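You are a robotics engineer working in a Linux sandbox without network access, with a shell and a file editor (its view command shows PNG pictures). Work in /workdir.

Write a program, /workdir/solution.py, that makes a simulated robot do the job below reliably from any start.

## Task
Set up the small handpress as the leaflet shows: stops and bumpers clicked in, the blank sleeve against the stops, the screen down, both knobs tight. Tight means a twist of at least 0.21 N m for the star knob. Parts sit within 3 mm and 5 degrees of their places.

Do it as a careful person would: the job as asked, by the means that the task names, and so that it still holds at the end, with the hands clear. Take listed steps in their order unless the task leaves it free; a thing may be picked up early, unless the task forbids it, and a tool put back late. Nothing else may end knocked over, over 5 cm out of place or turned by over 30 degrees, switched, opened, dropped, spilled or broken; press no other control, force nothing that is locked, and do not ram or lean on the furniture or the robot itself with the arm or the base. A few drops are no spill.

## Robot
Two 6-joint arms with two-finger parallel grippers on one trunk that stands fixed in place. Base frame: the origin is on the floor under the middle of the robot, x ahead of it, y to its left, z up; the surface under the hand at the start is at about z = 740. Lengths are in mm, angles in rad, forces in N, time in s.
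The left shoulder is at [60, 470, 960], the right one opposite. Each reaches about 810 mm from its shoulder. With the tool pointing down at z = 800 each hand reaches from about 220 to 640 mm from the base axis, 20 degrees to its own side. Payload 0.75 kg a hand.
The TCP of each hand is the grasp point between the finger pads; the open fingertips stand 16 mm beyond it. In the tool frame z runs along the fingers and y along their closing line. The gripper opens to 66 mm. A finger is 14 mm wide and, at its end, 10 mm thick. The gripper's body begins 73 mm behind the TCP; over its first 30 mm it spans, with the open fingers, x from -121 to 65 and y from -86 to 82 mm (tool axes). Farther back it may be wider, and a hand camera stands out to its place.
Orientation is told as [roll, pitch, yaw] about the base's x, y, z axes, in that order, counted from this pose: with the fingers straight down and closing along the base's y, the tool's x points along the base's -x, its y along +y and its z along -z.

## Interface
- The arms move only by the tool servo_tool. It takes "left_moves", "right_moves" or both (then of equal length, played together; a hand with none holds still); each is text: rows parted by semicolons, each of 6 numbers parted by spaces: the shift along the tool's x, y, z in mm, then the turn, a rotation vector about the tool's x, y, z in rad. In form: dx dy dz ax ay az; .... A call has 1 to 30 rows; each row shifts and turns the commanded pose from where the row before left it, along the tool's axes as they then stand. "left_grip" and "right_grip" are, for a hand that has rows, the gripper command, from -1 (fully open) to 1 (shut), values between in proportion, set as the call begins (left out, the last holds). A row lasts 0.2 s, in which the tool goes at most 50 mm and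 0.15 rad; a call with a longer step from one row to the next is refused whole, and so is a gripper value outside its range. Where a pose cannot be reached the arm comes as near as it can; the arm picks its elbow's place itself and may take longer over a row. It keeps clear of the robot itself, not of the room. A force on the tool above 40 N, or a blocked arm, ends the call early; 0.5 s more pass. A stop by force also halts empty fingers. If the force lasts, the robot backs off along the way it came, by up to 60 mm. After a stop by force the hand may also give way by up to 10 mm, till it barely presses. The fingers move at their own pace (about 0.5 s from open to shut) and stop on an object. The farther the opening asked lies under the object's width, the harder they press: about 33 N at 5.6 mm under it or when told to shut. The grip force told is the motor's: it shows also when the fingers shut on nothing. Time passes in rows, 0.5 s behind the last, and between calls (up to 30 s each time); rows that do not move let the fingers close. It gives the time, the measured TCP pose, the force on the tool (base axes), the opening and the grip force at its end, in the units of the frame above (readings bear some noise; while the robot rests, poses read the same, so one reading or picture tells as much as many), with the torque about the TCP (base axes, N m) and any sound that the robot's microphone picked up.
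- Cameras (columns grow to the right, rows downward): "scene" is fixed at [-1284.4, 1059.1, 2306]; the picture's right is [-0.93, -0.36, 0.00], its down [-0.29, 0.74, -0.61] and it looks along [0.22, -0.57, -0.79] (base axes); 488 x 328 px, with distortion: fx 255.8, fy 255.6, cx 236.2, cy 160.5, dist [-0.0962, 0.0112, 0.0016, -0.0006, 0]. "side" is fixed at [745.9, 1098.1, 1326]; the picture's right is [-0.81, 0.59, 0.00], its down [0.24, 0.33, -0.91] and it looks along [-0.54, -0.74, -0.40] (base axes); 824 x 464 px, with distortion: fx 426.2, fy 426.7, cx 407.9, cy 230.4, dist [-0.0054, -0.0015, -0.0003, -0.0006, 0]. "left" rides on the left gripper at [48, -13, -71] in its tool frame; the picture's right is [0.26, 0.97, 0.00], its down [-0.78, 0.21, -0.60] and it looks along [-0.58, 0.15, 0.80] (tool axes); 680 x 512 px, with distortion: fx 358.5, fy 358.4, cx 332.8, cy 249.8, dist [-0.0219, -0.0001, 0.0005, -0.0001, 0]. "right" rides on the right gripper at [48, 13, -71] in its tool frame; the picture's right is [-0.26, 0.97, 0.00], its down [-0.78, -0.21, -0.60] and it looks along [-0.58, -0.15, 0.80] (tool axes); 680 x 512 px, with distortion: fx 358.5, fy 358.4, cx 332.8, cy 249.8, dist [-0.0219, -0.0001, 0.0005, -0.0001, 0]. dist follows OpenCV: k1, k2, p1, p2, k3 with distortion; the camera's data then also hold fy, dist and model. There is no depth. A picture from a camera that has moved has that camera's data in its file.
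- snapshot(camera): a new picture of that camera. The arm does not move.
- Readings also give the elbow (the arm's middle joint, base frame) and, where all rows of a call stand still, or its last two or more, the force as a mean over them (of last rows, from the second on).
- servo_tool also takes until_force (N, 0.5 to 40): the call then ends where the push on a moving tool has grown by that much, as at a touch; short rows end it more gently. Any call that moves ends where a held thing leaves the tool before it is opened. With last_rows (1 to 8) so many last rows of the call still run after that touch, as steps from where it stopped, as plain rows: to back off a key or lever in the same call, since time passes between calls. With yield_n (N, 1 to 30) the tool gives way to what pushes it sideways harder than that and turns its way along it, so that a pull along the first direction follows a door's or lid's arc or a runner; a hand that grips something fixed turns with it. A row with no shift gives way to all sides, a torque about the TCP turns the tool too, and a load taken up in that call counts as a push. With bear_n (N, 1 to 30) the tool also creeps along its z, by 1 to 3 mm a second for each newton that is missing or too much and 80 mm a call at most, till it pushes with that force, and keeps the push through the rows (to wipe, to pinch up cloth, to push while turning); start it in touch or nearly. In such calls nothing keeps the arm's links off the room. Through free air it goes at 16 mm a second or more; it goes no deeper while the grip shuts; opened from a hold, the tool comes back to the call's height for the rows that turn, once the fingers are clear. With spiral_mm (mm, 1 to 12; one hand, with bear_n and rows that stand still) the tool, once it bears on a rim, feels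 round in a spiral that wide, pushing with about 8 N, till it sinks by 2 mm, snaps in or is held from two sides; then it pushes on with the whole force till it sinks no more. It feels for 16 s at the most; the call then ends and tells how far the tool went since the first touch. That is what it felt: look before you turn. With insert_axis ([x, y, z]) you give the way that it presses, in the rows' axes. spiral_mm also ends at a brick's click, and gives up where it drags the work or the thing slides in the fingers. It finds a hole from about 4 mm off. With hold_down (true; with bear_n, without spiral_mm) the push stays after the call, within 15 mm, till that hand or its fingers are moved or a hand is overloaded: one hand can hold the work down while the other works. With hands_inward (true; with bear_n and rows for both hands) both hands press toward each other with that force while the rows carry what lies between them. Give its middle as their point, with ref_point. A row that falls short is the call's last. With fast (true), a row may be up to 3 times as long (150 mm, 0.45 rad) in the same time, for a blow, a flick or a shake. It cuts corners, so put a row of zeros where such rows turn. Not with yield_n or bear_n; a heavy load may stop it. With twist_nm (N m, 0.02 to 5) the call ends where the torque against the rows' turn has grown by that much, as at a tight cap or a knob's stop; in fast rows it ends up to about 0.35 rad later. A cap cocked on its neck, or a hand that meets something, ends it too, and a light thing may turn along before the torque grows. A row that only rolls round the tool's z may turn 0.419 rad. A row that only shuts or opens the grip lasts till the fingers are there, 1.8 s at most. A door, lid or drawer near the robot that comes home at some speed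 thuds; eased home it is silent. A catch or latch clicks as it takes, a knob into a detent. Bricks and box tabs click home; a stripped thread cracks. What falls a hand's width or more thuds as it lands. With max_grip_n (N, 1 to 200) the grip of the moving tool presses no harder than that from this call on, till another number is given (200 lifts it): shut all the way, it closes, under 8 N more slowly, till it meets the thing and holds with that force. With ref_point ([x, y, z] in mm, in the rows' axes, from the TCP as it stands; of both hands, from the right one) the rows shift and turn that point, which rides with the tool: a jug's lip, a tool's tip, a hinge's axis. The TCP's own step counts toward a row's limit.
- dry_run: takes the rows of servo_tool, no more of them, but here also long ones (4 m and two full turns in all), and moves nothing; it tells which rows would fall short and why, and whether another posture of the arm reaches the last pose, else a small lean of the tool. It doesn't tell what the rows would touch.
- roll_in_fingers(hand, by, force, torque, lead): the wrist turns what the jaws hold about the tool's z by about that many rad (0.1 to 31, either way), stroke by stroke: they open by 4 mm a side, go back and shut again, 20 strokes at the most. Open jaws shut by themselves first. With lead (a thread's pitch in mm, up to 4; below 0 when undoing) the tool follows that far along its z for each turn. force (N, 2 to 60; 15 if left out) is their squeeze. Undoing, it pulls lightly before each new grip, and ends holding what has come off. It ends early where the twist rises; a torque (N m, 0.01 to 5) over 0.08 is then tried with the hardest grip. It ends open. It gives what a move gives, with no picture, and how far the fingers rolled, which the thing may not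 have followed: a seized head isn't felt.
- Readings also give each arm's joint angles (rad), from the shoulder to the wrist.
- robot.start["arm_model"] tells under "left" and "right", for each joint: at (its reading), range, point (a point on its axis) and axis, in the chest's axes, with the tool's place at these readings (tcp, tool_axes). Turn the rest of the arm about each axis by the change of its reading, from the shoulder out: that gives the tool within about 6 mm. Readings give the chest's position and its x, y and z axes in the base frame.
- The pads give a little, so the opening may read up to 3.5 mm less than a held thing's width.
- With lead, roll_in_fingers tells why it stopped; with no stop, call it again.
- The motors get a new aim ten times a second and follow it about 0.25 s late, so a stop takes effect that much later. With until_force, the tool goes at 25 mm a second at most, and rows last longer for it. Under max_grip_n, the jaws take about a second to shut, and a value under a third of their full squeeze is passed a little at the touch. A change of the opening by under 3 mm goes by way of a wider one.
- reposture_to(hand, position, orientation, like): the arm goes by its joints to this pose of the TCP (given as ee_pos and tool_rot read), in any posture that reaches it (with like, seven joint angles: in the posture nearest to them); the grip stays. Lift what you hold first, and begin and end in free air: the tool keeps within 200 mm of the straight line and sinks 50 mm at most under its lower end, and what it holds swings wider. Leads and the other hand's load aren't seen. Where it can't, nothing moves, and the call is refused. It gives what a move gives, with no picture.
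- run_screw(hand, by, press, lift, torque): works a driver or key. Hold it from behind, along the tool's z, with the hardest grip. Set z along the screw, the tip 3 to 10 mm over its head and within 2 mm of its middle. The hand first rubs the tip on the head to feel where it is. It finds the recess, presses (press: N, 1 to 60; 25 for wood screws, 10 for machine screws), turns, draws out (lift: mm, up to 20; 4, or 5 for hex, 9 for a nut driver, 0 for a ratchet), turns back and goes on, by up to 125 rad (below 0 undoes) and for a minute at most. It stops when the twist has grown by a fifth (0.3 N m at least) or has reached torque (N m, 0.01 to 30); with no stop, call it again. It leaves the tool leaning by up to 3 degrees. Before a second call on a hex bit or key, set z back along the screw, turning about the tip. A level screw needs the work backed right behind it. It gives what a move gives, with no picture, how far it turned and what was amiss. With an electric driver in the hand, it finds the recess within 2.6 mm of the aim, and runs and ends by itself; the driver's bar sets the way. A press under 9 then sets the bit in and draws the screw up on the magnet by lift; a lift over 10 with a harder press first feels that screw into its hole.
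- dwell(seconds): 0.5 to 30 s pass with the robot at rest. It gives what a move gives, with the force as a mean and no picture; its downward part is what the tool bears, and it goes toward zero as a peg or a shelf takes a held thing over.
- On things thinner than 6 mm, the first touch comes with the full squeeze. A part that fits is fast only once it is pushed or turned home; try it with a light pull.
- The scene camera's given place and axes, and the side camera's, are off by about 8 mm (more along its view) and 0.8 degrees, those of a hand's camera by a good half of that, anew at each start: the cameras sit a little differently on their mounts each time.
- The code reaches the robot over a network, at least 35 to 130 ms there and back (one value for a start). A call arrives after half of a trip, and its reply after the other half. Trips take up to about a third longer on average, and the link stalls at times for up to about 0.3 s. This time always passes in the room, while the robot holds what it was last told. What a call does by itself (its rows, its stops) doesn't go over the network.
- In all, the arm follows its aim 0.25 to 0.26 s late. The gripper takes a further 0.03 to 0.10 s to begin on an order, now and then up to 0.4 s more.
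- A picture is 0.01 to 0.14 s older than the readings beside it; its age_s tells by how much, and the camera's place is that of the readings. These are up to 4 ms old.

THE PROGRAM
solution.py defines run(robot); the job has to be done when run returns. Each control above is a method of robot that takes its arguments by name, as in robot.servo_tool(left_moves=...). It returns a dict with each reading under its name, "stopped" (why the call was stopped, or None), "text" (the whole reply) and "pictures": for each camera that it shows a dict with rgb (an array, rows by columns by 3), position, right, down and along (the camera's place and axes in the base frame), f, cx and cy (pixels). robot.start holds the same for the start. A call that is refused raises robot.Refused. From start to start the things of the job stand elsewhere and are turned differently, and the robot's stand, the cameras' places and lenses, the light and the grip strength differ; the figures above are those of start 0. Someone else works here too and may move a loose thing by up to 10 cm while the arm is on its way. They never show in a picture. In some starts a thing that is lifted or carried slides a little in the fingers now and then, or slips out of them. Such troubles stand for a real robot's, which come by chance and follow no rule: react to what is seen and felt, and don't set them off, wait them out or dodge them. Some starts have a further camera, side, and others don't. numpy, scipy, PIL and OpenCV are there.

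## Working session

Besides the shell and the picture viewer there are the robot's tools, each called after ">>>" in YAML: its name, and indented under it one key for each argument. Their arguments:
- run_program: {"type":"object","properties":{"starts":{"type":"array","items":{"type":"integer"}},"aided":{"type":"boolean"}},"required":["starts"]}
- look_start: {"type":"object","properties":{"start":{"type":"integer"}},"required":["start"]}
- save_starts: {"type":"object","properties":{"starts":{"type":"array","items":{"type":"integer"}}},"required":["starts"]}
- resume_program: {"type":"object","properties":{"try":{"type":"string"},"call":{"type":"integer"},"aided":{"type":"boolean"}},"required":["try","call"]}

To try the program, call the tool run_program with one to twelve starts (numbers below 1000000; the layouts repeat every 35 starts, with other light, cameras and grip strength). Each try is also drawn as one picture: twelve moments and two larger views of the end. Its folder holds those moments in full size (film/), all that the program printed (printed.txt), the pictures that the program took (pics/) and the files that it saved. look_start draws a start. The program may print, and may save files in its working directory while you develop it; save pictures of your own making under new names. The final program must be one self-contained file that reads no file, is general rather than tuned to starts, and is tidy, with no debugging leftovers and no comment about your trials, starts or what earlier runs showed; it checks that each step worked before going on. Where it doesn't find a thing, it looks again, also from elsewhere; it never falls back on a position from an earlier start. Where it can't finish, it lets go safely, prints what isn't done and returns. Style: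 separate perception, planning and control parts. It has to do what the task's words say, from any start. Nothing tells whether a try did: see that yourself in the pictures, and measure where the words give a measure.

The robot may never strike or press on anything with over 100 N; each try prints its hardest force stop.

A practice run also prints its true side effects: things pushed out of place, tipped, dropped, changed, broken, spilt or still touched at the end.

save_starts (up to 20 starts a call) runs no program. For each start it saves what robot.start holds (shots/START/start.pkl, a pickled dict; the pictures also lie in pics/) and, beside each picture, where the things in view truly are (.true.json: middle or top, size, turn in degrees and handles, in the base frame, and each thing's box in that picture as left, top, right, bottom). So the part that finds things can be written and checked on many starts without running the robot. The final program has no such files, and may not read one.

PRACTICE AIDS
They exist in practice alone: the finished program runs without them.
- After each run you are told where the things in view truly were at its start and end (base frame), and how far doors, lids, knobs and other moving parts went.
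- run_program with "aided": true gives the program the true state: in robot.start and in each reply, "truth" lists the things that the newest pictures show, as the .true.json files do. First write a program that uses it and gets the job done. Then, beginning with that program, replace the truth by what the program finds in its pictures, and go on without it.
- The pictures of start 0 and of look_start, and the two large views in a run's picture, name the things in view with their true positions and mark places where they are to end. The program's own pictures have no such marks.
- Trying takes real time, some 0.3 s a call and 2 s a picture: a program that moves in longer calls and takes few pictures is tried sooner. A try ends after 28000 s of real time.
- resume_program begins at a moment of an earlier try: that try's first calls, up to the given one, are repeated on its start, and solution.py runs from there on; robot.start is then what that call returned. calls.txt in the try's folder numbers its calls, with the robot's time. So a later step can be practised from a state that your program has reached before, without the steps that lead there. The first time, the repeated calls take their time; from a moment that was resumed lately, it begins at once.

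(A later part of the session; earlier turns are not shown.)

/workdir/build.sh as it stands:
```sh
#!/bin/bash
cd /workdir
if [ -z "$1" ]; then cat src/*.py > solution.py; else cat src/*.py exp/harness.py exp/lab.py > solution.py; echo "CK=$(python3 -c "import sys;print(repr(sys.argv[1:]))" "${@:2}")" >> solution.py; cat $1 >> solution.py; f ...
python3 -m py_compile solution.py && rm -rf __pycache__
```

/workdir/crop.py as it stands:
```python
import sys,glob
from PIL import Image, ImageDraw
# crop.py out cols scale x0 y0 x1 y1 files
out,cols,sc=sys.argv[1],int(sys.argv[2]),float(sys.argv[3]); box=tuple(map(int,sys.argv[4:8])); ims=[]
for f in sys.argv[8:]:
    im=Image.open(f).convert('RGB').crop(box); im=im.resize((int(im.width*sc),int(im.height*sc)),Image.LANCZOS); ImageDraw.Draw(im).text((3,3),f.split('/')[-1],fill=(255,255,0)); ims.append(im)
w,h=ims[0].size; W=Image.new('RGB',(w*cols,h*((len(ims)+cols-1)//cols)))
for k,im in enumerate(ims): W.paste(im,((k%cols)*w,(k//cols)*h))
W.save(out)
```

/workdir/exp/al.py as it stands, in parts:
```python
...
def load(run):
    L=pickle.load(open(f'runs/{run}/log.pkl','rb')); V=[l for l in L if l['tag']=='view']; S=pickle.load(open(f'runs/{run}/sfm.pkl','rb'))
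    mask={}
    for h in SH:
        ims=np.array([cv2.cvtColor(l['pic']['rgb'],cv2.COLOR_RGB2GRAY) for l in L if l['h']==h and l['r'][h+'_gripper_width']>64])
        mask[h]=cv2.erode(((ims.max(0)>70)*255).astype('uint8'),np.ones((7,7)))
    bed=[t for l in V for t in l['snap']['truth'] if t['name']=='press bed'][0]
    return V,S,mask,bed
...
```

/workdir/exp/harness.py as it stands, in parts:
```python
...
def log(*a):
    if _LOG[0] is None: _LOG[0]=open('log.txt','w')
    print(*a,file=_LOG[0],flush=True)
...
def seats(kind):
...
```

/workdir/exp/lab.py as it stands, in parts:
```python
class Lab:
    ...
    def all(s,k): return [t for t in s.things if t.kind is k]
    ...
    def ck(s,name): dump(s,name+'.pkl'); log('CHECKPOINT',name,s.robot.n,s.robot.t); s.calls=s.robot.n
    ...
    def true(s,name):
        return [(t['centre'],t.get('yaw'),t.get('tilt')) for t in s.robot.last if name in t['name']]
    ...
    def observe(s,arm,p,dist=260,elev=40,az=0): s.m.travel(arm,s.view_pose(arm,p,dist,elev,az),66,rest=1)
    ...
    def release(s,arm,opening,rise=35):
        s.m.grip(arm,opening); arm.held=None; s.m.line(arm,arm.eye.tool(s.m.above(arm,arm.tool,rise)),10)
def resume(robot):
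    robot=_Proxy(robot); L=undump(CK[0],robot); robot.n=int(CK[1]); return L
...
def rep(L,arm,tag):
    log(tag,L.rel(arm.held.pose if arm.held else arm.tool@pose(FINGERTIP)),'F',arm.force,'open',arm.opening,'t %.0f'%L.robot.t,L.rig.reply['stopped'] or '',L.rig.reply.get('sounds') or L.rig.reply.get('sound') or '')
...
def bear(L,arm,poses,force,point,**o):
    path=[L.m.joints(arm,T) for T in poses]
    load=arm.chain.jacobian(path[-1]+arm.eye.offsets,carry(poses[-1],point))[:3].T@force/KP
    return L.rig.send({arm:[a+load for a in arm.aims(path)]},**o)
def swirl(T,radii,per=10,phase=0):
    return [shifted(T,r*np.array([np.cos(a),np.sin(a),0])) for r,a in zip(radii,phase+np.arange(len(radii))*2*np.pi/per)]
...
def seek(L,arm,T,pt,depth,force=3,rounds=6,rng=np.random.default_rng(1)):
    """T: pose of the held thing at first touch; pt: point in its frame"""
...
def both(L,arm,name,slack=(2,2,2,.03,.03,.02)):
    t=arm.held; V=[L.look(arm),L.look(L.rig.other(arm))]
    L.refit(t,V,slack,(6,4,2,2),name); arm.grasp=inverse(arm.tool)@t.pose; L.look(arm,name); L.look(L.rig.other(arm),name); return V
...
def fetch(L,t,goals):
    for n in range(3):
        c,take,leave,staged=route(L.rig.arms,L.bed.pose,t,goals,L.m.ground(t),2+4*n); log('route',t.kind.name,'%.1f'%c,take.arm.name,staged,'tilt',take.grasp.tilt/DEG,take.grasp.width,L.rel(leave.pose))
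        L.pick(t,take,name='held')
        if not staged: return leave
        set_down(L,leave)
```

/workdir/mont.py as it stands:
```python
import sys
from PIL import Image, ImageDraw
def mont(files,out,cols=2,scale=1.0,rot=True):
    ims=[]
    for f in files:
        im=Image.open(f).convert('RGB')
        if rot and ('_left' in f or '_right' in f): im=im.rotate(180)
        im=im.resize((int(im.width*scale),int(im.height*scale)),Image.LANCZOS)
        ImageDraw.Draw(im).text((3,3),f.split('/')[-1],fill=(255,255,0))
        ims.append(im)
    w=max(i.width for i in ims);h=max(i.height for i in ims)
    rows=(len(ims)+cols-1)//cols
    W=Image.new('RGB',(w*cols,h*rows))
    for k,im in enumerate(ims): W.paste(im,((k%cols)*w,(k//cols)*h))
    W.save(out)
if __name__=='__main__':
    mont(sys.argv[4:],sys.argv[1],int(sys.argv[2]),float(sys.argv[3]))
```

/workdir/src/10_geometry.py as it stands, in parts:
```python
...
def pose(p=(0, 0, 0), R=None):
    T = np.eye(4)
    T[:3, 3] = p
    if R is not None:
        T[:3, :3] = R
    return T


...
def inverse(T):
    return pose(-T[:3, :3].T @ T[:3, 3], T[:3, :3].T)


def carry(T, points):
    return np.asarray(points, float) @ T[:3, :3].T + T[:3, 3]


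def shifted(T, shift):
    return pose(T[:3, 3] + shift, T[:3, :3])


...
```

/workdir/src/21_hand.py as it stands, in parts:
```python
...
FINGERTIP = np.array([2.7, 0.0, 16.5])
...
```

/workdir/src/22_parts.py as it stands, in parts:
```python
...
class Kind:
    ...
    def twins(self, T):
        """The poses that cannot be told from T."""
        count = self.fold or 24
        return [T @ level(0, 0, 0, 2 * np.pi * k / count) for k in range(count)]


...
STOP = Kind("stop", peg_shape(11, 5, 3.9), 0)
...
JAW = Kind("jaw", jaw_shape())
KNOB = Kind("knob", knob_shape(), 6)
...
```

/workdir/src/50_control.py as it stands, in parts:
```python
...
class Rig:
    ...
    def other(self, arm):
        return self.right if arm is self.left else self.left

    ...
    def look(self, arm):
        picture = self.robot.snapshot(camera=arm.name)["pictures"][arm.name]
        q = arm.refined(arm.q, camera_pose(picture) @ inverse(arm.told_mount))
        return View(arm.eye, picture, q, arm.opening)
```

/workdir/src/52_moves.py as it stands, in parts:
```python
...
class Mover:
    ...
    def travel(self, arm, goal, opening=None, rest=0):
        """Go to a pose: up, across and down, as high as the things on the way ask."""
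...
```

```bash
cd /workdir; cat > exp/t10.py <<'E'
def run(robot):
    L=resume(robot); rig=L.rig; m=L.m
    t=L.all(JAW)[1]; S=seats(JAW)[1]; log([j.place for j in L.all(JAW)])
    leave=fetch(L,t,[L.bed.pose@S]); arm=L.arm=leave.arm; o=rig.other(arm); L.hold=leave
    G=lambda z: shifted(L.bed.pose@S,(z-26)*Z)
    m.travel(arm,G(58)@inverse(arm.grasp),rest=1); L.observe(o,carry(L.bed.pose@S,[0,0,20]),200,30); V=both(L,arm,'over',(1.5,1.5,1.5,.04,.04,.02)); L.ck('i')
    ok=seek(L,arm,G(41),[0,0,0],4,2); rep(L,arm,'seek'); both(L,arm,'in',(1.5,1.5,1.5,.04,.04,.02))
    for z in (32,27):
        bear(L,arm,swirl(G(z)@inverse(arm.grasp),[1,1,1,1,.5,0],5),-1*Z,FINGERTIP); rep(L,arm,'down%d'%z)
    L.release(arm,leave.opening); L.look(o,'end'); log(L.true('jaw')); t.pose=L.bed.pose@S
    L.ck('j'); t=L.all(KNOB)[0]; S=seats(KNOB)[1]
    leave=fetch(L,t,STOP.twins(L.bed.pose@S)); arm=L.arm=leave.arm; o=rig.other(arm); L.hold=leave; L.goal=leave.pose
    m.travel(arm,shifted(L.goal,15*Z)@inverse(arm.grasp),rest=1); L.observe(o,carry(L.bed.pose@S,[0,0,5]),200,25); V=both(L,arm,'over',(1.5,1.5,1.5,.04,.04,.02)); L.ck('k')
E
./build.sh exp/t10.py /workdir/runs/019_start1/t.pkl 95; ls runs | tail -5
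```

```text
016_start1
017_start1
018_start1
019_start1
020_start1
```

>>> resume_program:
  try: "019_start1"
  call: 95
  aided: true

```text
start 1: the program ran to its end; ended at 225 s after 73 calls; force stops 0; side effects: sp knob0 is still touched; picture: runs/021_start1/film.png
truly, at the start (base frame, mm): press bed middle [472.0, -50.0, 761.0], turned -90.0 degrees; glass platen middle [461.0, 158.0, 762.0], turned -94.0 degrees; blank sleeve middle [475.0, -467.0, 759.0], turned -1.0 degrees; sleeve screen middle [468.0, 363.0, 768.0], turned 86.0 degrees; clamp jaw middle [540.0, -375.0, 752.0], turned 178.0 degrees; clamp jaw middle [506.0, -544.0, 744.0], turned -5.0 degrees; small squeegee middle [601.0, -357.0, 787.0], turned -91.0 degrees; register stop middle [360.0, -308.0, 754.0], turned -96.0 degrees; register stop middle [437.0, -306.0, 754.0], turned -152.0 degrees; register stop middle [412.0, -207.0, 746.0], turned 36.0 degrees; screen bumper middle [497.0, -265.0, 761.0], turned -91.0 degrees; screen bumper middle [520.0, -224.0, 747.0], turned 47.0 degrees; star knob middle [415.0, -339.0, 759.0], turned 147.0 degrees; star knob middle [391.0, -392.0, 759.0], turned -91.0 degrees; screen board middle [467.0, 255.0, 749.0], turned -94.0 degrees; screen hinge middle [614.0, -25.0, 775.0], turned to -0.0 degrees (shut 0.0, open 65.0)
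truly, at the end (base frame, mm): press bed middle [418.0, -44.0, 761.0], turned -91.0 degrees; glass platen middle [461.0, 158.0, 762.0], turned -94.0 degrees; blank sleeve middle [475.0, -467.0, 759.0], turned -1.0 degrees; sleeve screen middle [413.0, -19.0, 783.0], turned -92.0 degrees; clamp jaw middle [540.0, -375.0, 752.0], turned 178.0 degrees; clamp jaw middle [559.0, -71.0, 797.0], turned -91.0 degrees; small squeegee middle [601.0, -357.0, 787.0], turned -91.0 degrees; register stop middle [412.0, -207.0, 746.0], turned 36.0 degrees; screen bumper middle [497.0, -266.0, 761.0], turned -91.0 degrees; screen bumper middle [520.0, -224.0, 747.0], turned 47.0 degrees; star knob middle [556.0, -103.0, 880.0], turned -25.0 degrees; star knob middle [391.0, -392.0, 759.0], turned -91.0 degrees; screen hinge middle [560.0, -22.0, 775.0], turned to -0.0 degrees (shut 0.0, open 65.0); leaflet middle [797.0, -33.0, 873.0], turned -87.0 degrees; screen board middle [467.0, 255.0, 749.0], turned -94.0 degrees; fittings board middle [476.0, -370.0, 754.0], turned -91.0 degrees
truly, parts that move: screen hinge turns from 0 (shut) to 65 (open) degrees: -0 at the start, -0 to -0 on the way, -0 at the end
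```

```bash
cd /workdir; cat runs/021_start1/log.txt; ls runs/021_start1; python3 mont.py v/m.png 3 0.6 runs/021_start1/o*.png
```

```text
[array([ 545.01, -369.78,  749.32]), array([ 512.12, -545.49,  740.5 ])]
route jaw 1.2 right False tilt 25.0 42 [139. -23.  26.   0.   0.   0.]
 fit  jaw [ 0.18  1.19 -0.26  1.02  0.84  0.5 ] 0.77 104
picked jaw right tilt 25.0 err 2.8 3.2 open 40.7 32.9 [-0.   -2.21  1.96]
 inhand [-0.88 -0.44 -0.01  1.62  0.06 -0.13] 0.71 69 open 40.7
 fit over jaw [ 1.01  0.01 -2.88  0.98 -5.31  0.3 ] 0.65 179
CHECKPOINT i 118 156.9
  hover [-0.4  -0.77  3.09] 2.6
  down [-3.33  1.    6.82] [-7.1 -6.2 -0.4]
  swirl [-4.07  0.    6.5 ] [-5.9 -4.4 -1.7] push [-3.67  0.86 -1.02] [3.6 3.3 6.3] []
  swirl [-3.    1.55 -1.02] [-6.7 -7.4  4.4] push [ 0.34  3.97 -1.11] [ 0.5  1.3 10.7] []
  swirl [-4.07 -0.13 -1.05] [4.3 4.4 1.3] push [ 0.17  2.92 -1.28] [ 2.4  2.3 10.1] []
  swirl [-0.75  2.45 -1.26] [-5.5 -6.3  3.5] push [ 2.66  4.92 -1.82] [ 4.2  3.2 10.8] []
  swirl [-0.07  2.25 -1.63] [-6.3 -6.1  3.2] push [ 5.1   6.74 -2.99] [ 0.3 -0.3 11.9] []
  swirl [ 1.53 -1.   -7.77] [6.2 5.1 6. ] push [  2.12   0.49 -16.14] [-8.8 -6.3 16.3] []
seek [141.1  -22.48  24.86   2.19  -1.02   1.49] F [-8.8 -6.3 16.3] open 40.7 t 188  
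 fit in jaw [-1.46  0.06 -0.64 -0.57 -3.43 -0.04] 0.39 123
down32 [138.17 -24.04  25.75   2.34  -0.86   1.05] F [-0.1 -0.3  1.8] open 40.7 t 190  
down27 [138.38 -23.81  25.47   2.32  -1.08   1.26] F [ 0.2 -1.1  8.2] open 40.7 t 192  
[([540.0, -375.0, 752.0], 178.0, 14), ([559.0, -71.0, 797.0], -91.0, 1)]
CHECKPOINT j 145 194.2
route knob 0.9 right False tilt 20.0 29.5 [139. -23.  39.  -0.  -0.  45.]
 fit  knob [-0.04 -0.38  0.31 -1.25  0.13  0.03] 0.63 54
picked knob right tilt 20.0 err 3.5 0.8 open 22.2 34.0 [-0.64  0.49 -0.31]
 inhand [-0.2   0.01  0.22  0.49  2.38  0.21] 0.15 32 open 22.2
 fit over knob [ 0.11  0.14 -0.47 -0.87  1.6  -0.22] 0.16 98
CHECKPOINT k 168 224.8
calls.txt
film
film.png
i.pkl
j.pkl
k.pkl
log.txt
o11_held.png
o12_over.png
o13_over.png
o14_in.png
o15_in.png
o16_end.png
o17_held.png
o18_over.png
o19_over.png
pics
printed.txt
solution.py
```

View /workdir/v/m.png

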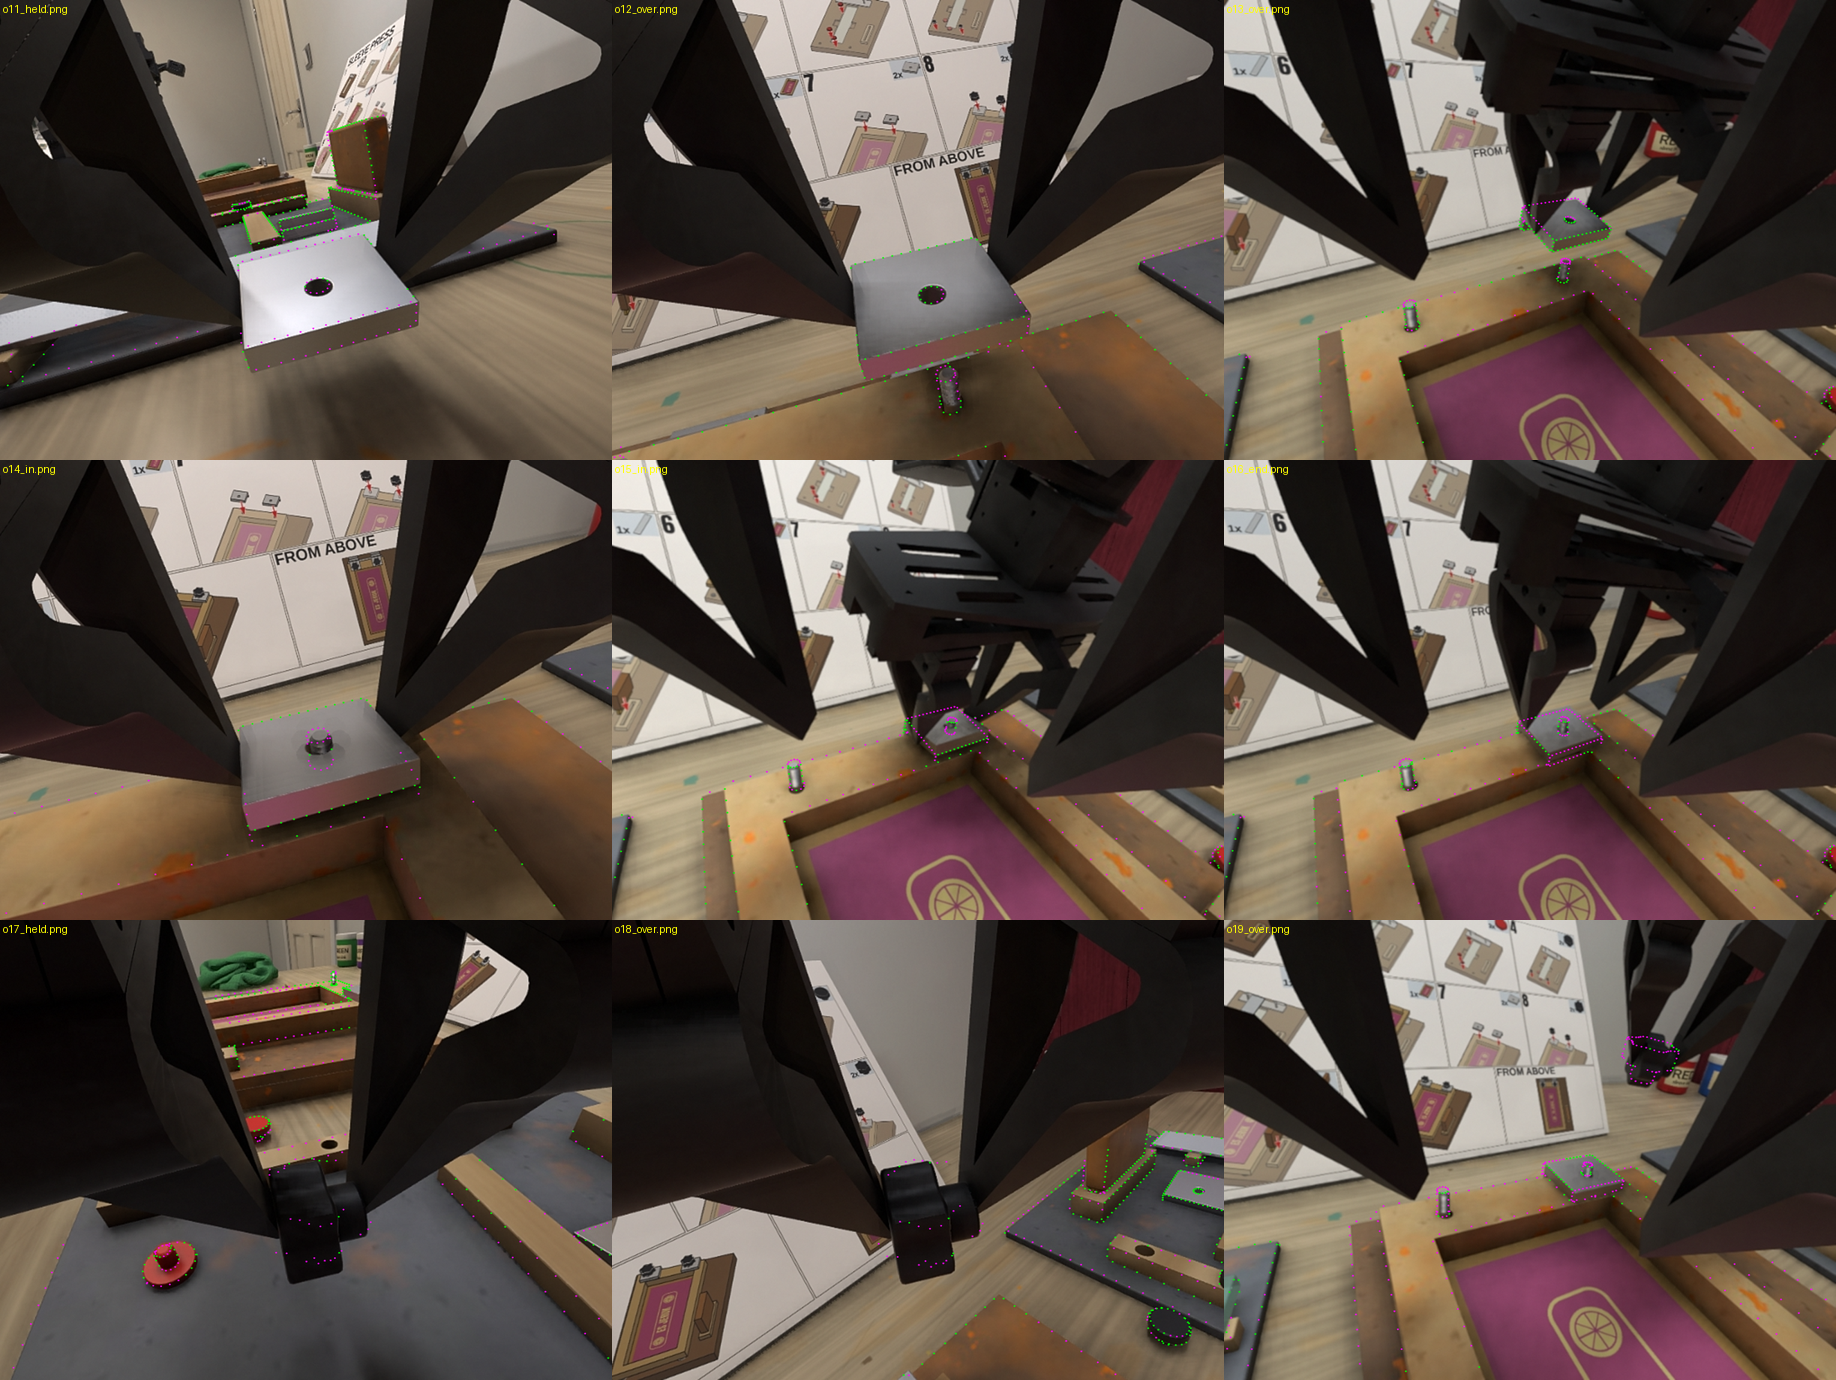

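```bash
cd /workdir; ls runs/021_start1/pics | tr '\n' ' '; tail -30 runs/021_start1/calls.txt | cut -c1-200; cat exp/t2.py exp/t3.py exp/t4.py; ls runs; ls runs/01[0-4]*
```

```text
115_right.json 115_right.png 119_right.json 119_right.png 121_right.json 121_right.png 132_right.json 132_right.png 133_right.json 133_right.png 138_right.json 138_right.png 139_left.json 139_left.png 140_right.json 140_right.png 141_left.json 141_left.png 163_right.json 163_right.png 164_left.json 164_left.png 165_right.json 165_right.png 166_left.json 166_left.png 171_left.json 171_left.png 175_right.json 175_right.png 177_right.json 177_right.png 188_right.json 188_right.png 189_right.json 189_right.png 194_right.json 194_right.png 195_left.json 195_left.png 196_right.json 196_right.png 197_left.json 197_left.png 139 188.2 s snapshot
140 188.4 s snapshot
141 190.3 s servo_tool
142 192.1 s servo_tool
143 192.8 s servo_tool
144 194.2 s servo_tool
145 194.2 s snapshot
146 198.6 s servo_tool
147 202.5 s servo_tool
148 202.5 s snapshot
149 204.3 s servo_tool
150 204.4 s snapshot
151 205.4 s servo_tool
152 206.2 s servo_tool
153 207.0 s servo_tool
154 207.9 s servo_tool
155 208.7 s servo_tool
156 209.5 s servo_tool
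157 210.2 s servo_tool
158 211.2 s servo_tool
159 212.8 s servo_tool
160 212.8 s snapshot
161 212.9 s snapshot
162 219.9 s servo_tool
163 221.1 s servo_tool
164 224.8 s servo_tool
165 224.9 s snapshot
166 224.9 s snapshot
167 225.1 s snapshot
168 225.3 s snapshot
def run(robot):
    robot=_Proxy(robot); rig=Rig(robot); arm=rig.right; D=[]; rng=np.random.default_rng(0)
    rig.send({rig.left:rig.sweep(rig.left,np.array(SURVEY[-1]))})
    def rec(tag): D.append((tag,robot.t,arm.aim.copy(),arm.q.copy(),arm.force,arm.torque))
    def dw(): rig.take_in(robot.dwell(seconds=0.5)); rec('dwell')
    rec('start'); rig.send({arm:[arm.aim]}); rec('zero'); dw()
    q0=arm.solve(pose((480,-70,860),tool_axes(43*DEG,25*DEG))); rig.send({arm:rig.sweep(arm,q0)}); rec('go'); dw(); dw()
    for j in range(6):
        for d in (20,20,4,4,-4,-4,-4,-4,-4,-8,-20,30,-30):
            rig.send({arm:[arm.aim+np.eye(6)[j]*d/1000]}); rec('j%d'%j)
            if abs(d)>=20: dw()
    for k in range(25):
        rig.send({arm:[q0+rng.normal(0,.012,6)]}); rec('rnd')
        if k%3==0: dw()
    dump(D,'D.pkl')
def run(robot):
    L=Lab(_Proxy(robot)); L.ck('a'); L.pull(); L.ck('b')
    t=L.one(PLATEN); _,take,leave=plan_carry(L.rig.arms,PLATEN,t.pose,PLATEN.twins(L.bed.pose@seats(PLATEN)[0]),L.m.ground(t))
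    L.pick(t,take,name='held'); arm=take.arm; L.goal=leave.pose; L.arm=arm
    L.m.travel(arm,shifted(L.goal,30*Z)@inverse(arm.grasp),rest=1); L.inhand(arm,'over'); o=L.rig.other(arm); L.observe(o,L.goal[:3,3],330,45); L.look(o,'obs'); L.ck('c')
def run(robot):
    L=resume(robot); arm=L.arm; o=L.rig.other(arm); t=arm.held; m=L.m; B=L.bed.pose
    S=inverse(B)@L.goal; log(L.rel(L.goal))
    V=[L.look(arm),L.look(o)]; L.refit(L.bed,V,[2,2,1,.003,.003,.01],(4,3,2)); B=L.bed.pose
    L.refit(t,V,[2,2,2,.03,.03,.02],(6,4,2,2)); arm.grasp=inverse(arm.tool)@t.pose; Gi=inverse(arm.grasp)
    sx,sy=1,1
    def P(off,z,k=1): return B@shifted(turned(S,k*np.array([-sy*5*DEG,sx*1.2*DEG,0]),S[:3,3]),[sx*off[0],sy*off[1],z+9])@Gi
    h=4.85
    m.line(arm,P((-3,-3),h+4)); e=L.rig.settle(arm,P((-3,-3),h+4),tolerance=1.2,lever=120); rep(L,arm,'hover %.1f'%e); L.look(o,'hover')
    press(L,arm,[P((-3,-3),z) for z in np.linspace(h+2,h-7,4)]); rep(L,arm,'down'); L.look(o,'down')
    press(L,arm,[P((-3,y),h-6) for y in np.linspace(0,10,4)]); rep(L,arm,'side')
    press(L,arm,[P((x,10),h-6) for x in np.linspace(0,7,4)]); rep(L,arm,'end'); L.look(o,'corner')
    press(L,arm,[P((7,10),-1-5*k,1-k) for k in np.linspace(0.2,1,5)]); rep(L,arm,'level'); L.look(o,'level')
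    press(L,arm,[P((7*(1-k),10*(1-k)),-6-8*k,0) for k in np.linspace(0.2,1,5)]); rep(L,arm,'home'); L.look(o,'home'); log(L.rig.reply['text']); log([k for k in L.rig.reply])
    L.release(arm,62); L.look(arm,'done'); L.look(o,'done'); log(L.true('platen')); L.ck('d')
003_start12
004_start0
005_start1
006_start1
006_start12
006_start21
006_start5
007_start1
008_start17
008_start4
008_start8
009_start4
010_start8
011_start1
011_start15
012_start1
013_start1
014_start1
015_start1
016_start1
017_start1
018_start1
019_start1
020_start1
021_start1
runs/010_start8:
calls.txt
film
film.png
log.txt
pics
printed.txt
solution.py

runs/011_start1:
a.pkl
b.pkl
c.pkl
calls.txt
film
film.png
log.txt
o01_held.png
o02_over.png
o03_obs.png
pics
printed.txt
solution.py
survey.pkl

runs/011_start15:
a.pkl
b.pkl
c.pkl
calls.txt
film
film.png
log.txt
o01_held.png
o02_over.png
o03_obs.png
pics
printed.txt
solution.py
survey.pkl

runs/012_start1:
calls.txt
d.pkl
film
film.png
log.txt
o04_hover.png
o05_down.png
o06_corner.png
o07_level.png
o08_home.png
o09_done.png
o10_done.png
pics
printed.txt
solution.py

runs/013_start1:
calls.txt
film
film.png
pics
printed.txt
solution.py

runs/014_start1:
D.pkl
calls.txt
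film
film.png
log.txt
pics
printed.txt
solution.py
```

```bash
cd /workdir; python3 crop.py v/m.png 2 2.5 230 60 450 300 runs/021_start1/pics/175_right.png runs/021_start1/pics/177_right.png; python3 - <<'E'
import pickle,numpy as np,glob
np.set_printoptions(precision=1,suppress=True,linewidth=200)
for f in glob.glob('/workdir/runs/*/D.pkl'): print(f)
D=pickle.load(open(glob.glob('/workdir/runs/007*/D.pkl')[0],'rb'))
q0=D[3][3]; print(q0)
last=None
for tag,t,aim,q,F,Tq in D:
    if tag[0]=='j': j=int(tag[1]); 
    if tag[0]=='j' or (tag=='dwell' and last and last[0]=='j'): print(tag,'%.0f:%.1f(%.1f)'%((aim-q0)[j]*1e3,(q-q0)[j]*1e3,(aim-q)[j]*1e3),end='  ' if tag!='dwell' else '\n')
    last=tag
E
```

```text
/workdir/runs/014_start1/D.pkl
/workdir/runs/015_start1/D.pkl
/workdir/runs/009_start4/D.pklTraceback (most recent call last):
  File "<stdin>", line 4, in <module>
IndexError: list index out of range
```

View /workdir/v/m.png

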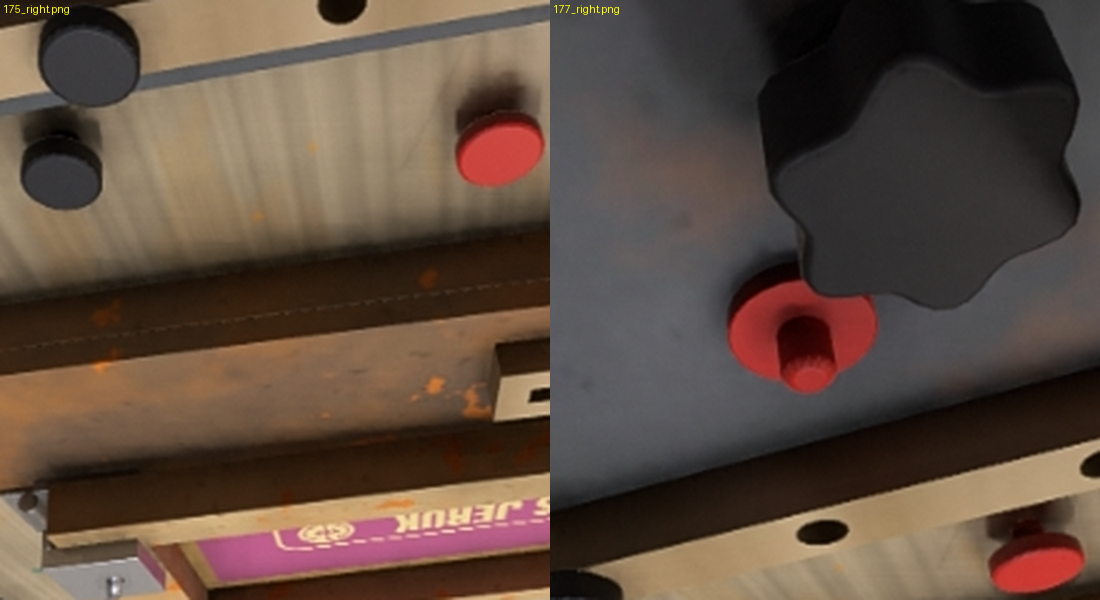

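```bash
cd /workdir; cat > exp/t11.py <<'E'
def run(robot):
    robot.snapshot(camera='right')
    for w in (38,34,30,26,22,0):
        r=robot.servo_tool(right_moves='0 0 0 0 0 0',right_grip=1-2*w/66); log(w,r['right_gripper_width'],r['right_finger_force'],r['right_ee_pos'],[(t['centre'],t.get('tilt')) for t in r.get('truth',[]) if 'knob' in t['name']]); robot.snapshot(camera='right')
E
./build.sh exp/t11.py; python3 - <<'E'
import pickle,numpy as np,glob
np.set_printoptions(precision=1,suppress=True,linewidth=200)
D=pickle.load(open('/workdir/runs/009_start4/D.pkl','rb'))
q0=D[3][3]; print(q0)
last=None
for tag,t,aim,q,F,Tq in D:
    if tag[0]=='j':
        if last!=tag: print()
        j=int(tag[1]); last=tag; print('%.0f:%.1f(%.1f)'%((aim-q0)[j]*1e3,(q-q0)[j]*1e3,(aim-q)[j]*1e3),end='  ')
E
cat runs/014_start1/log.txt | head -40; sed -n '/^CK=/,$p' runs/014_start1/solution.py; sed -n '/^CK=/,$p' runs/015_start1/solution.py; head -30 runs/015_start1/log.txt
```

```text
[ 0.8  0.6  1.4 -0.   0.7  0. ]

24:22.5(1.5)  44:41.2(2.8)  48:41.8(6.2)  52:47.2(4.8)  48:47.2(0.8)  44:47.2(-3.2)  40:42.7(-2.7)  36:37.1(-1.1)  32:34.8(-2.8)  24:24.9(-0.9)  4:3.9(0.1)  34:34.7(-0.7)  4:4.8(-0.8)  
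30:27.6(2.7)  50:44.9(5.4)  54:51.6(2.7)  58:54.8(3.5)  54:57.1(-2.9)  50:57.1(-6.9)  46:56.9(-10.7)  42:57.3(-15.0)  38:56.7(-18.4)  30:56.3(-26.0)  10:36.0(-25.7)  40:35.8(4.4)  10:37.9(-27.7)  
6:-10.4(16.6)  26:10.0(16.3)  30:19.6(10.7)  34:20.3(14.0)  30:20.2(10.0)  26:19.2(7.1)  22:17.9(4.4)  18:16.2(2.1)  14:14.7(-0.4)  6:8.7(-2.4)  -14:-6.4(-7.3)  16:3.1(13.1)  -14:-11.1(-2.6)  
21:16.9(4.1)  41:31.5(9.4)  45:34.1(10.8)  49:43.5(5.5)  45:44.6(0.3)  41:36.9(4.1)  37:36.8(0.1)  33:31.3(1.7)  29:32.5(-3.5)  21:25.3(-4.4)  1:7.6(-6.6)  31:21.7(9.2)  1:2.3(-1.3)  
10:16.5(-6.7)  30:29.2(0.6)  34:41.5(-7.7)  38:41.7(-3.9)  34:42.1(-8.3)  30:42.4(-12.6)  26:42.8(-16.9)  22:31.8(-10.0)  18:32.0(-14.2)  10:24.3(-14.5)  -10:5.8(-16.0)  20:23.2(-3.4)  -10:7.1(-17.3)  
24:21.4(2.8)  44:37.2(7.0)  48:47.0(1.3)  52:46.9(5.3)  48:46.9(1.3)  44:46.9(-2.7)  40:46.9(-6.7)  36:37.2(-1.0)  32:37.4(-5.1)  24:34.7(-10.5)  4:12.2(-7.9)  34:26.8(7.5)  4:10.5(-6.2)  start [-60.36 -39.5    8.5   80.94 139.04 -14.19] F [ 3.  -5.2 -0.5] open 0.2 t 173  
bear [-57.8  -43.81   0.92  80.31 137.84 -15.15] F [ 0.15 -0.45  1.93] open 0.2 t 175  
['t: 175.0', "left joints allow a turn about the tool's z of: [2.967, -2.967]"]
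rest [-57.71 -43.89   0.82  80.3  137.83 -15.16] F [-1.11  1.85  6.96] open 0.2 t 176  
['t: 176.2', "left joints allow a turn about the tool's z of: [2.967, -2.967]"]
bear2 [-57.71 -43.97   0.82  80.3  137.82 -15.16] F [-1.52  2.48  6.39] open 0.2 t 178  
['t: 178.3', "left joints allow a turn about the tool's z of: [2.967, -2.967]"]
slide [-50.51 -46.82   0.91  81.21 137.68 -15.49] F [-4.   4.5  5.4] open 0.2 t 180  
['t: 180.5', "left joints allow a turn about the tool's z of: [2.967, -2.967]"]
back [-51.43 -43.99   0.95  79.53 137.74 -15.5 ] F [ 3.4 -7.8  6. ] open 0.2 t 183  
['t: 182.7', "left joints allow a turn about the tool's z of: [2.967, -2.967]"]
spiral [-50.8  -44.63   1.01  78.46 137.38 -15.63] F [ 0.41 -0.49  9.46] open 0.2 t 200  
['t: 199.6', "left joints allow a turn about the tool's z of: [2.967, -2.967]", 'the left tool went since the first touch: [0.4, -0.6, 0.0]']
rest [-51.   -44.63   0.91  78.46 137.38 -15.64] F [ 5.42 -6.9   8.53] open 0.2 t 201  
['t: 200.8', "left joints allow a turn about the tool's z of: [2.967, -2.967]"]
up [-66.21 -36.86   1.16  81.09 139.57 -13.55] F [ 2.7 -5.5 -3. ] open 0.2 t 203  
['t: 202.6', "left joints allow a turn about the tool's z of: [2.967, -2.967]"]
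until [-63.58 -42.84   0.88  80.12 137.98 -15.2 ] F [-1.2  1.  -0.1] open 0.2 t 206 stopped in row 15 (left hand): the force on the tool changed by as much as was asked; the commanded pose now lies on the row's line, as far along as the tool got 
['t: 206.1', "left joints allow a turn about the tool's z of: [2.967, -2.967]", "stopped in row 15 (left hand): the force on the tool changed by as much as was asked; the commanded pose now lies on the row's line, as far along as the tool got"]
rest [-63.24 -42.62   0.98  80.25 137.84 -15.02] F [-0.79  1.99 -0.06] open 0.2 t 207  
['t: 207.2', "left joints allow a turn about the tool's z of: [2.967, -2.967]"]
up [-65.3  -39.11  17.87  80.68 138.59 -14.28] F [ 2.7 -4.5 -2.9] open 0.2 t 209  
['t: 209.0', "left joints allow a turn about the tool's z of: [2.967, -2.967]"]
CK=['/workdir/runs/011_start1/b.pkl', '48']
def run(robot):
    L=resume(robot); rig=L.rig; m=L.m; D=[]; arm=rig.left; rng=np.random.default_rng(0)
    def rec(tag): D.append((tag,arm.aim.copy(),arm.q.copy(),arm.force.copy(),arm.torque.copy(),arm.lean.copy()))
    m.park(rig.right)
    for p,tilt in (([420,0,900],10),([300,250,880],0),([560,40,890],35),([450,300,900],0),([490,-20,890],25)):
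        T=pose(p,tool_axes(np.arctan2(p[1]-470,p[0]-60),tilt*DEG,rng.uniform(-1,1))); m.travel(arm,T,0); rec('travel')
        for k in range(14):
            d=rng.normal(size=6)*[6,6,6,.015,.015,.015]; m.line(arm,nudged(T,d),rest=k%2*2); rec('line%d'%(k%2))
    pickle.dump(D,open('D.pkl','wb'))
    p=carry(L.bed.pose,[-60,-40,10]); T=pose(p,tool_axes(np.arctan2(p[1]-470,p[0]-60),20*DEG))@pose(-FINGERTIP); m.travel(arm,T,0); rig.settle(arm,T); rep(L,arm,'start')
    ax=(-Z@arm.chain.forward(arm.aim)[:3,:3]).tolist()
    def call(tag,**k):
        try: r=L.robot.servo_tool(**k)
        except L.robot.Refused as e: log(tag,'REFUSED',e); return
        rig.take_in(r); rep(L,arm,tag); log([l for l in r['text'].split('\n') if not l.startswith(('right','chest','left_'))]); rec(tag)
    z='0 0 0 0 0 0'
    call('bear',left_moves=';'.join([z]*8),bear_n=4,insert_axis=ax)
    call('rest',left_moves=';'.join([z]*3))
    call('bear2',left_moves=';'.join([z]*8),bear_n=4,insert_axis=ax)
    v=L.bed.pose[:3,0]@arm.chain.forward(arm.aim)[:3,:3]*2
    call('slide',left_moves=';'.join(['%f %f %f 0 0 0'%tuple(v)]*8),bear_n=4,insert_axis=ax)
    call('back',left_moves=';'.join(['%f %f %f 0 0 0'%tuple(-v)]*8),bear_n=4,insert_axis=ax)
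    call('spiral',left_moves=';'.join([z]*3),bear_n=8,insert_axis=ax,spiral_mm=5)
    call('rest',left_moves=';'.join([z]*3))
    call('up',left_moves=';'.join(['%f %f %f 0 0 0'%tuple(-5*np.array(ax))]*6))
    call('until',left_moves=';'.join(['%f %f %f 0 0 0'%tuple(2*np.array(ax))]*25),until_force=8)
    call('rest',left_moves=';'.join([z]*3))
    call('up',left_moves=';'.join(['%f %f %f 0 0 0'%tuple(-5*np.array(ax))]*6))
    pickle.dump(D,open('D.pkl','wb'))
CK=['/workdir/runs/011_start1/b.pkl', '48']
def run(robot):
    L=resume(robot); rig=L.rig; m=L.m; D=[]; arm=rig.left; rng=np.random.default_rng(0)
    def rec(tag): D.append((tag,arm.aim.copy(),arm.q.copy(),arm.force.copy(),arm.torque.copy()))
    m.park(rig.right); T=pose([480,60,900],tool_axes(-.75,20*DEG)); m.travel(arm,T,0); rec('travel')
    sg=np.array([1,1,-1,1,1,1.]); st=np.array([1,3,3,1.5,2,1])*1e-3*sg
    for d,n in ((1,20),(-1,30),(1,25)):
        for k in range(n): rig.send({arm:[arm.aim+d*st]}); rec('step')
    for rows in (28,14,7,3,1):
        for d in (-1,1):
            a=arm.aim; rig.send({arm:list(np.linspace(a,a+d*st*30,rows+1)[1:])}); rec('ramp%d'%rows)
            if rows in(14,3): rig.send({arm:[arm.aim]*5}); rec('wait')
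    mid=arm.aim-st*15; amp=np.array([7,28,22,11,13,9])*1e-3
    for k in range(8):
        c=mid+rng.normal(size=6)*.015; n=(8,14)[k%2]
        rig.send({arm:[c+amp*(-1)**i*(1-i/n)*(1+.4*(k>3)) for i in range(n+1)]}); rec('dither%d'%n)
    for k in range(2):
        Tt=arm.chain.forward(mid+rng.normal(size=6)*.03); t0=L.robot.t; qq=arm.chain.solve(Tt)
        r=L.robot.reposture_to(hand='left',position=Tt[:3,3].tolist(),orientation=Rotation.from_matrix(Tt[:3,:3]@DOWN).as_euler('xyz').tolist(),like=np.insert(arm.q,2,0).tolist()); rig.take_in(r); arm.aim=qq; rec('repost'); log(L.robot.t-t0,[l for l in r['text'].split('\n') if not l.startswith(('right','chest','left_'))])
    r=L.robot.dry_run(left_moves='0 0 900 0 0 0'); log(r['text']); r=L.robot.dry_run(left_moves='0 0 1 0 0 0'); log(r['text'])
    pickle.dump(D,open('D.pkl','wb'))
0.8000000000000114 ['t: 197.8']
0.8999999999999773 ['t: 198.7']
left hand would fall short: row 1 (row 1: joint 2 at its end (1 is at the shoulder); short by 722.0 mm and 0.0 rad; no clear posture reaches the last pose from here)
every row is in reach
```

>>> resume_program:
  try: "021_start1"
  call: 157
  aided: true

```text
start 1: the program ran to its end; ended at 219 s after 13 calls; force stops 0; side effects: sp knob0 is still touched; picture: runs/022_start1/film.png
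truly, at the start (base frame, mm): press bed middle [472.0, -50.0, 761.0], turned -90.0 degrees; glass platen middle [461.0, 158.0, 762.0], turned -94.0 degrees; blank sleeve middle [475.0, -467.0, 759.0], turned -1.0 degrees; sleeve screen middle [468.0, 363.0, 768.0], turned 86.0 degrees; clamp jaw middle [540.0, -375.0, 752.0], turned 178.0 degrees; clamp jaw middle [506.0, -544.0, 744.0], turned -5.0 degrees; small squeegee middle [601.0, -357.0, 787.0], turned -91.0 degrees; register stop middle [360.0, -308.0, 754.0], turned -96.0 degrees; register stop middle [437.0, -306.0, 754.0], turned -152.0 degrees; register stop middle [412.0, -207.0, 746.0], turned 36.0 degrees; screen bumper middle [497.0, -265.0, 761.0], turned -91.0 degrees; screen bumper middle [520.0, -224.0, 747.0], turned 47.0 degrees; star knob middle [415.0, -339.0, 759.0], turned 147.0 degrees; star knob middle [391.0, -392.0, 759.0], turned -91.0 degrees; screen board middle [467.0, 255.0, 749.0], turned -94.0 degrees; screen hinge middle [614.0, -25.0, 775.0], turned to -0.0 degrees (shut 0.0, open 65.0)
truly, at the end (base frame, mm): press bed middle [418.0, -44.0, 761.0], turned -91.0 degrees; glass platen middle [461.0, 158.0, 762.0], turned -94.0 degrees; blank sleeve middle [475.0, -467.0, 759.0], turned -1.0 degrees; sleeve screen middle [413.0, -19.0, 783.0], turned -92.0 degrees; clamp jaw middle [540.0, -375.0, 752.0], turned 178.0 degrees; clamp jaw middle [559.0, -71.0, 797.0], turned -91.0 degrees; small squeegee middle [601.0, -357.0, 787.0], turned -91.0 degrees; register stop middle [360.0, -308.0, 754.0], turned -96.0 degrees; register stop middle [437.0, -306.0, 754.0], turned -152.0 degrees; register stop middle [412.0, -207.0, 746.0], turned 36.0 degrees; screen bumper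 middle [497.0, -265.0, 761.0], turned -91.0 degrees; screen bumper middle [520.0, -224.0, 747.0], turned 47.0 degrees; star knob middle [418.0, -337.0, 762.0], turned 147.0 degrees; star knob middle [391.0, -392.0, 759.0], turned -91.0 degrees; fittings board middle [476.0, -370.0, 754.0], turned -91.0 degrees; green t-shirt middle [498.0, 587.0, 766.0]
truly, parts that move: screen hinge turns from 0 (shut) to 65 (open) degrees: -0 at the start, -0 to -0 on the way, -0 at the end
```

```bash
cd /workdir; cat runs/022_start1/log.txt; ls runs/022_start1/pics; python3 crop.py v/m.png 4 1.8 190 110 450 330 $(ls runs/022_start1/pics/*.png | tail -7); python3 - <<'E'
import pickle,numpy as np,glob
np.set_printoptions(precision=1,suppress=True,linewidth=250)
D=pickle.load(open('/workdir/runs/015_start1/D.pkl','rb'))
S=[d for d in D if d[0]=='step']
for j in range(6): print(j,' '.join('%.0f'%((d[1]-d[2])[j]*1e3) for d in S))
for d in D:
    if d[0]!='step': print(d[0],(d[1]-d[2])*1e3)
E
```

```text
38 37.7 0.0 [421.9, -339.5, 781.2] [([415.0, -339.0, 761.0], 47), ([391.0, -392.0, 759.0], 0)]
34 33.7 0.0 [421.9, -339.5, 781.3] [([416.0, -339.0, 761.0], 47), ([391.0, -392.0, 759.0], 0)]
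30 30.0 0.2 [422.0, -339.6, 781.4] [([418.0, -339.0, 761.0], 47), ([391.0, -392.0, 759.0], 0)]
26 27.8 6.5 [422.5, -339.4, 781.7] [([418.0, -339.0, 761.0], 49), ([391.0, -392.0, 759.0], 0)]
22 24.1 10.2 [422.7, -338.1, 784.1] [([418.0, -338.0, 762.0], 54), ([391.0, -392.0, 759.0], 0)]
0 20.7 31.1 [423.4, -336.5, 786.1] [([417.0, -337.0, 762.0], 59), ([391.0, -392.0, 759.0], 0)]
188_right.json
188_right.png
190_right.json
190_right.png
192_right.json
192_right.png
194_right.json
194_right.png
196_right.json
196_right.png
198_right.json
198_right.png
200_right.json
200_right.png
0 -1 0 1 2 3 4 2 3 4 3 3 1 1 -2 -2 -2 -1 0 -2 -1 -3 -4 -5 -6 -6 -5 -6 -5 -5 -4 -4 -2 -3 -4 -4 -3 -3 -3 -4 -6 -6 -3 -3 -3 -1 -2 -3 -4 -3 -2 -0 1 1 2 4 4 4 3 3 4 5 3 4 2 -0 -0 1 2 -0 0 1 1 1 0 0
1 10 8 6 5 8 7 7 7 9 12 11 8 5 8 11 15 15 13 10 9 5 2 -2 -5 -8 -10 -13 -17 -19 -21 -22 -24 -21 -24 -24 -27 -21 -23 -25 -26 -28 -21 -24 -27 -29 -26 -28 -24 -23 -25 -22 -18 -16 -11 -9 -6 -2 1 4 6 9 9 9 12 15 6 9 10 11 9 11 10 5 3 5
2 -9 -6 -1 -1 -5 -5 -6 -4 -5 -8 -9 -3 -0 -3 -7 -11 -12 -11 -4 -3 3 6 10 13 15 18 20 14 10 9 3 4 2 5 10 13 6 7 9 11 14 0 3 7 10 8 11 6 4 6 4 -1 -3 -6 -2 -5 -6 -3 -5 -6 -10 -8 -9 -11 -14 -3 -6 -8 -8 -5 -7 -7 2 4 4
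3 -1 -2 -0 1 2 4 5 -4 -2 0 2 4 6 7 7 9 1 3 4 6 5 3 6 4 2 1 2 3 0 -2 -2 -5 3 1 -0 -1 -3 -5 5 3 2 -1 -3 -5 -6 2 2 1 -1 -3 -2 -1 1 1 -0 1 3 4 6 -5 -4 -4 -1 0 4 3 5 6 7 -1 1 2 3 6 7
4 0 0 -2 0 3 4 5 2 0 2 5 -1 -3 -1 2 4 4 6 -8 -7 -10 -12 -12 -14 -15 -15 -17 -6 -7 -9 -6 -5 -0 -6 -11 -12 -5 -6 -8 -10 -12 2 -0 -3 -6 -6 -8 -3 -4 -6 -4 -0 4 -1 1 3 1 -1 1 1 6 3 5 6 8 -3 -1 1 2 -1 1 2 -3 -3 -3
5 2 4 3 4 6 6 5 7 6 5 4 2 -0 -3 -4 -4 -3 -2 -4 -3 -4 -5 -6 -7 -7 -5 -8 -9 -7 -5 -7 -4 -5 -6 -6 -5 -4 -4 -7 -8 -9 -4 -1 -1 3 0 0 -2 -1 2 4 4 4 3 6 8 6 5 6 8 8 8 7 5 0 2 1 2 1 2 3 3 2 -0 0
travel [-1.4  8.2 -6.1 -5.5 -6.6  2.6]
ramp28 [ -6.  -26.8  16.2   2.6 -14.6  -3. ]
ramp28 [ 0.9  8.9 -6.6  1.7  1.1  0.1]
ramp14 [ -5.4 -21.9   3.6  -4.7  -4.2  -4.2]
wait [ -5.2 -21.2   3.5  -4.7  -4.7  -4. ]
ramp14 [  0.9  14.1 -16.8   6.1   8.8  -0.8]
wait [ -0.4  10.9 -10.1   6.5   4.   -2.2]
ramp7 [ -4.  -26.2  16.2  -1.1 -15.8  -6.3]
ramp7 [ 2.3 11.  -8.3  3.6  1.7  0.3]
ramp3 [ -5.1 -19.3   4.4  -2.7 -10.7  -6.7]
wait [ -5.3 -18.2   3.7  -1.2 -11.2  -5.9]
ramp3 [ -0.9  13.1 -10.8   8.7   0.5  -3.6]
wait [-1.  12.6 -9.4  8.7  0.6 -3.8]
ramp1 [  0.8 -18.5   3.    0.4  -6.8  -4.2]
ramp1 [ -0.2  16.5 -23.8   4.3  10.2   4. ]
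dither8 [-4.3 -7.1 -8.2  2.4  5.7 -3.9]
dither14 [ -1.9 -10.1  -8.7   2.3   6.1   2.3]
dither8 [-3.7 -8.1  1.3  2.6 -5.3 -0.9]
dither14 [-4.1 -3.8  5.6  3.5 -5.8 -3.3]
dither8 [-3.7  1.5  6.7  8.4 -6.  -8.4]
dither14 [-1.  -6.6  2.   3.4 -0.9  2.5]
dither8 [-2.1 -9.6 10.   5.  -9.3 -5.3]
dither14 [  0.4  -8.6   8.7   2.4 -10.8  -2. ]
repost [ 0.3 -6.  -0.8 -5.1 -5.8 -2.5]
repost [  5.  -33.4  -5.5   7.9  -0.3  -4.6]
```

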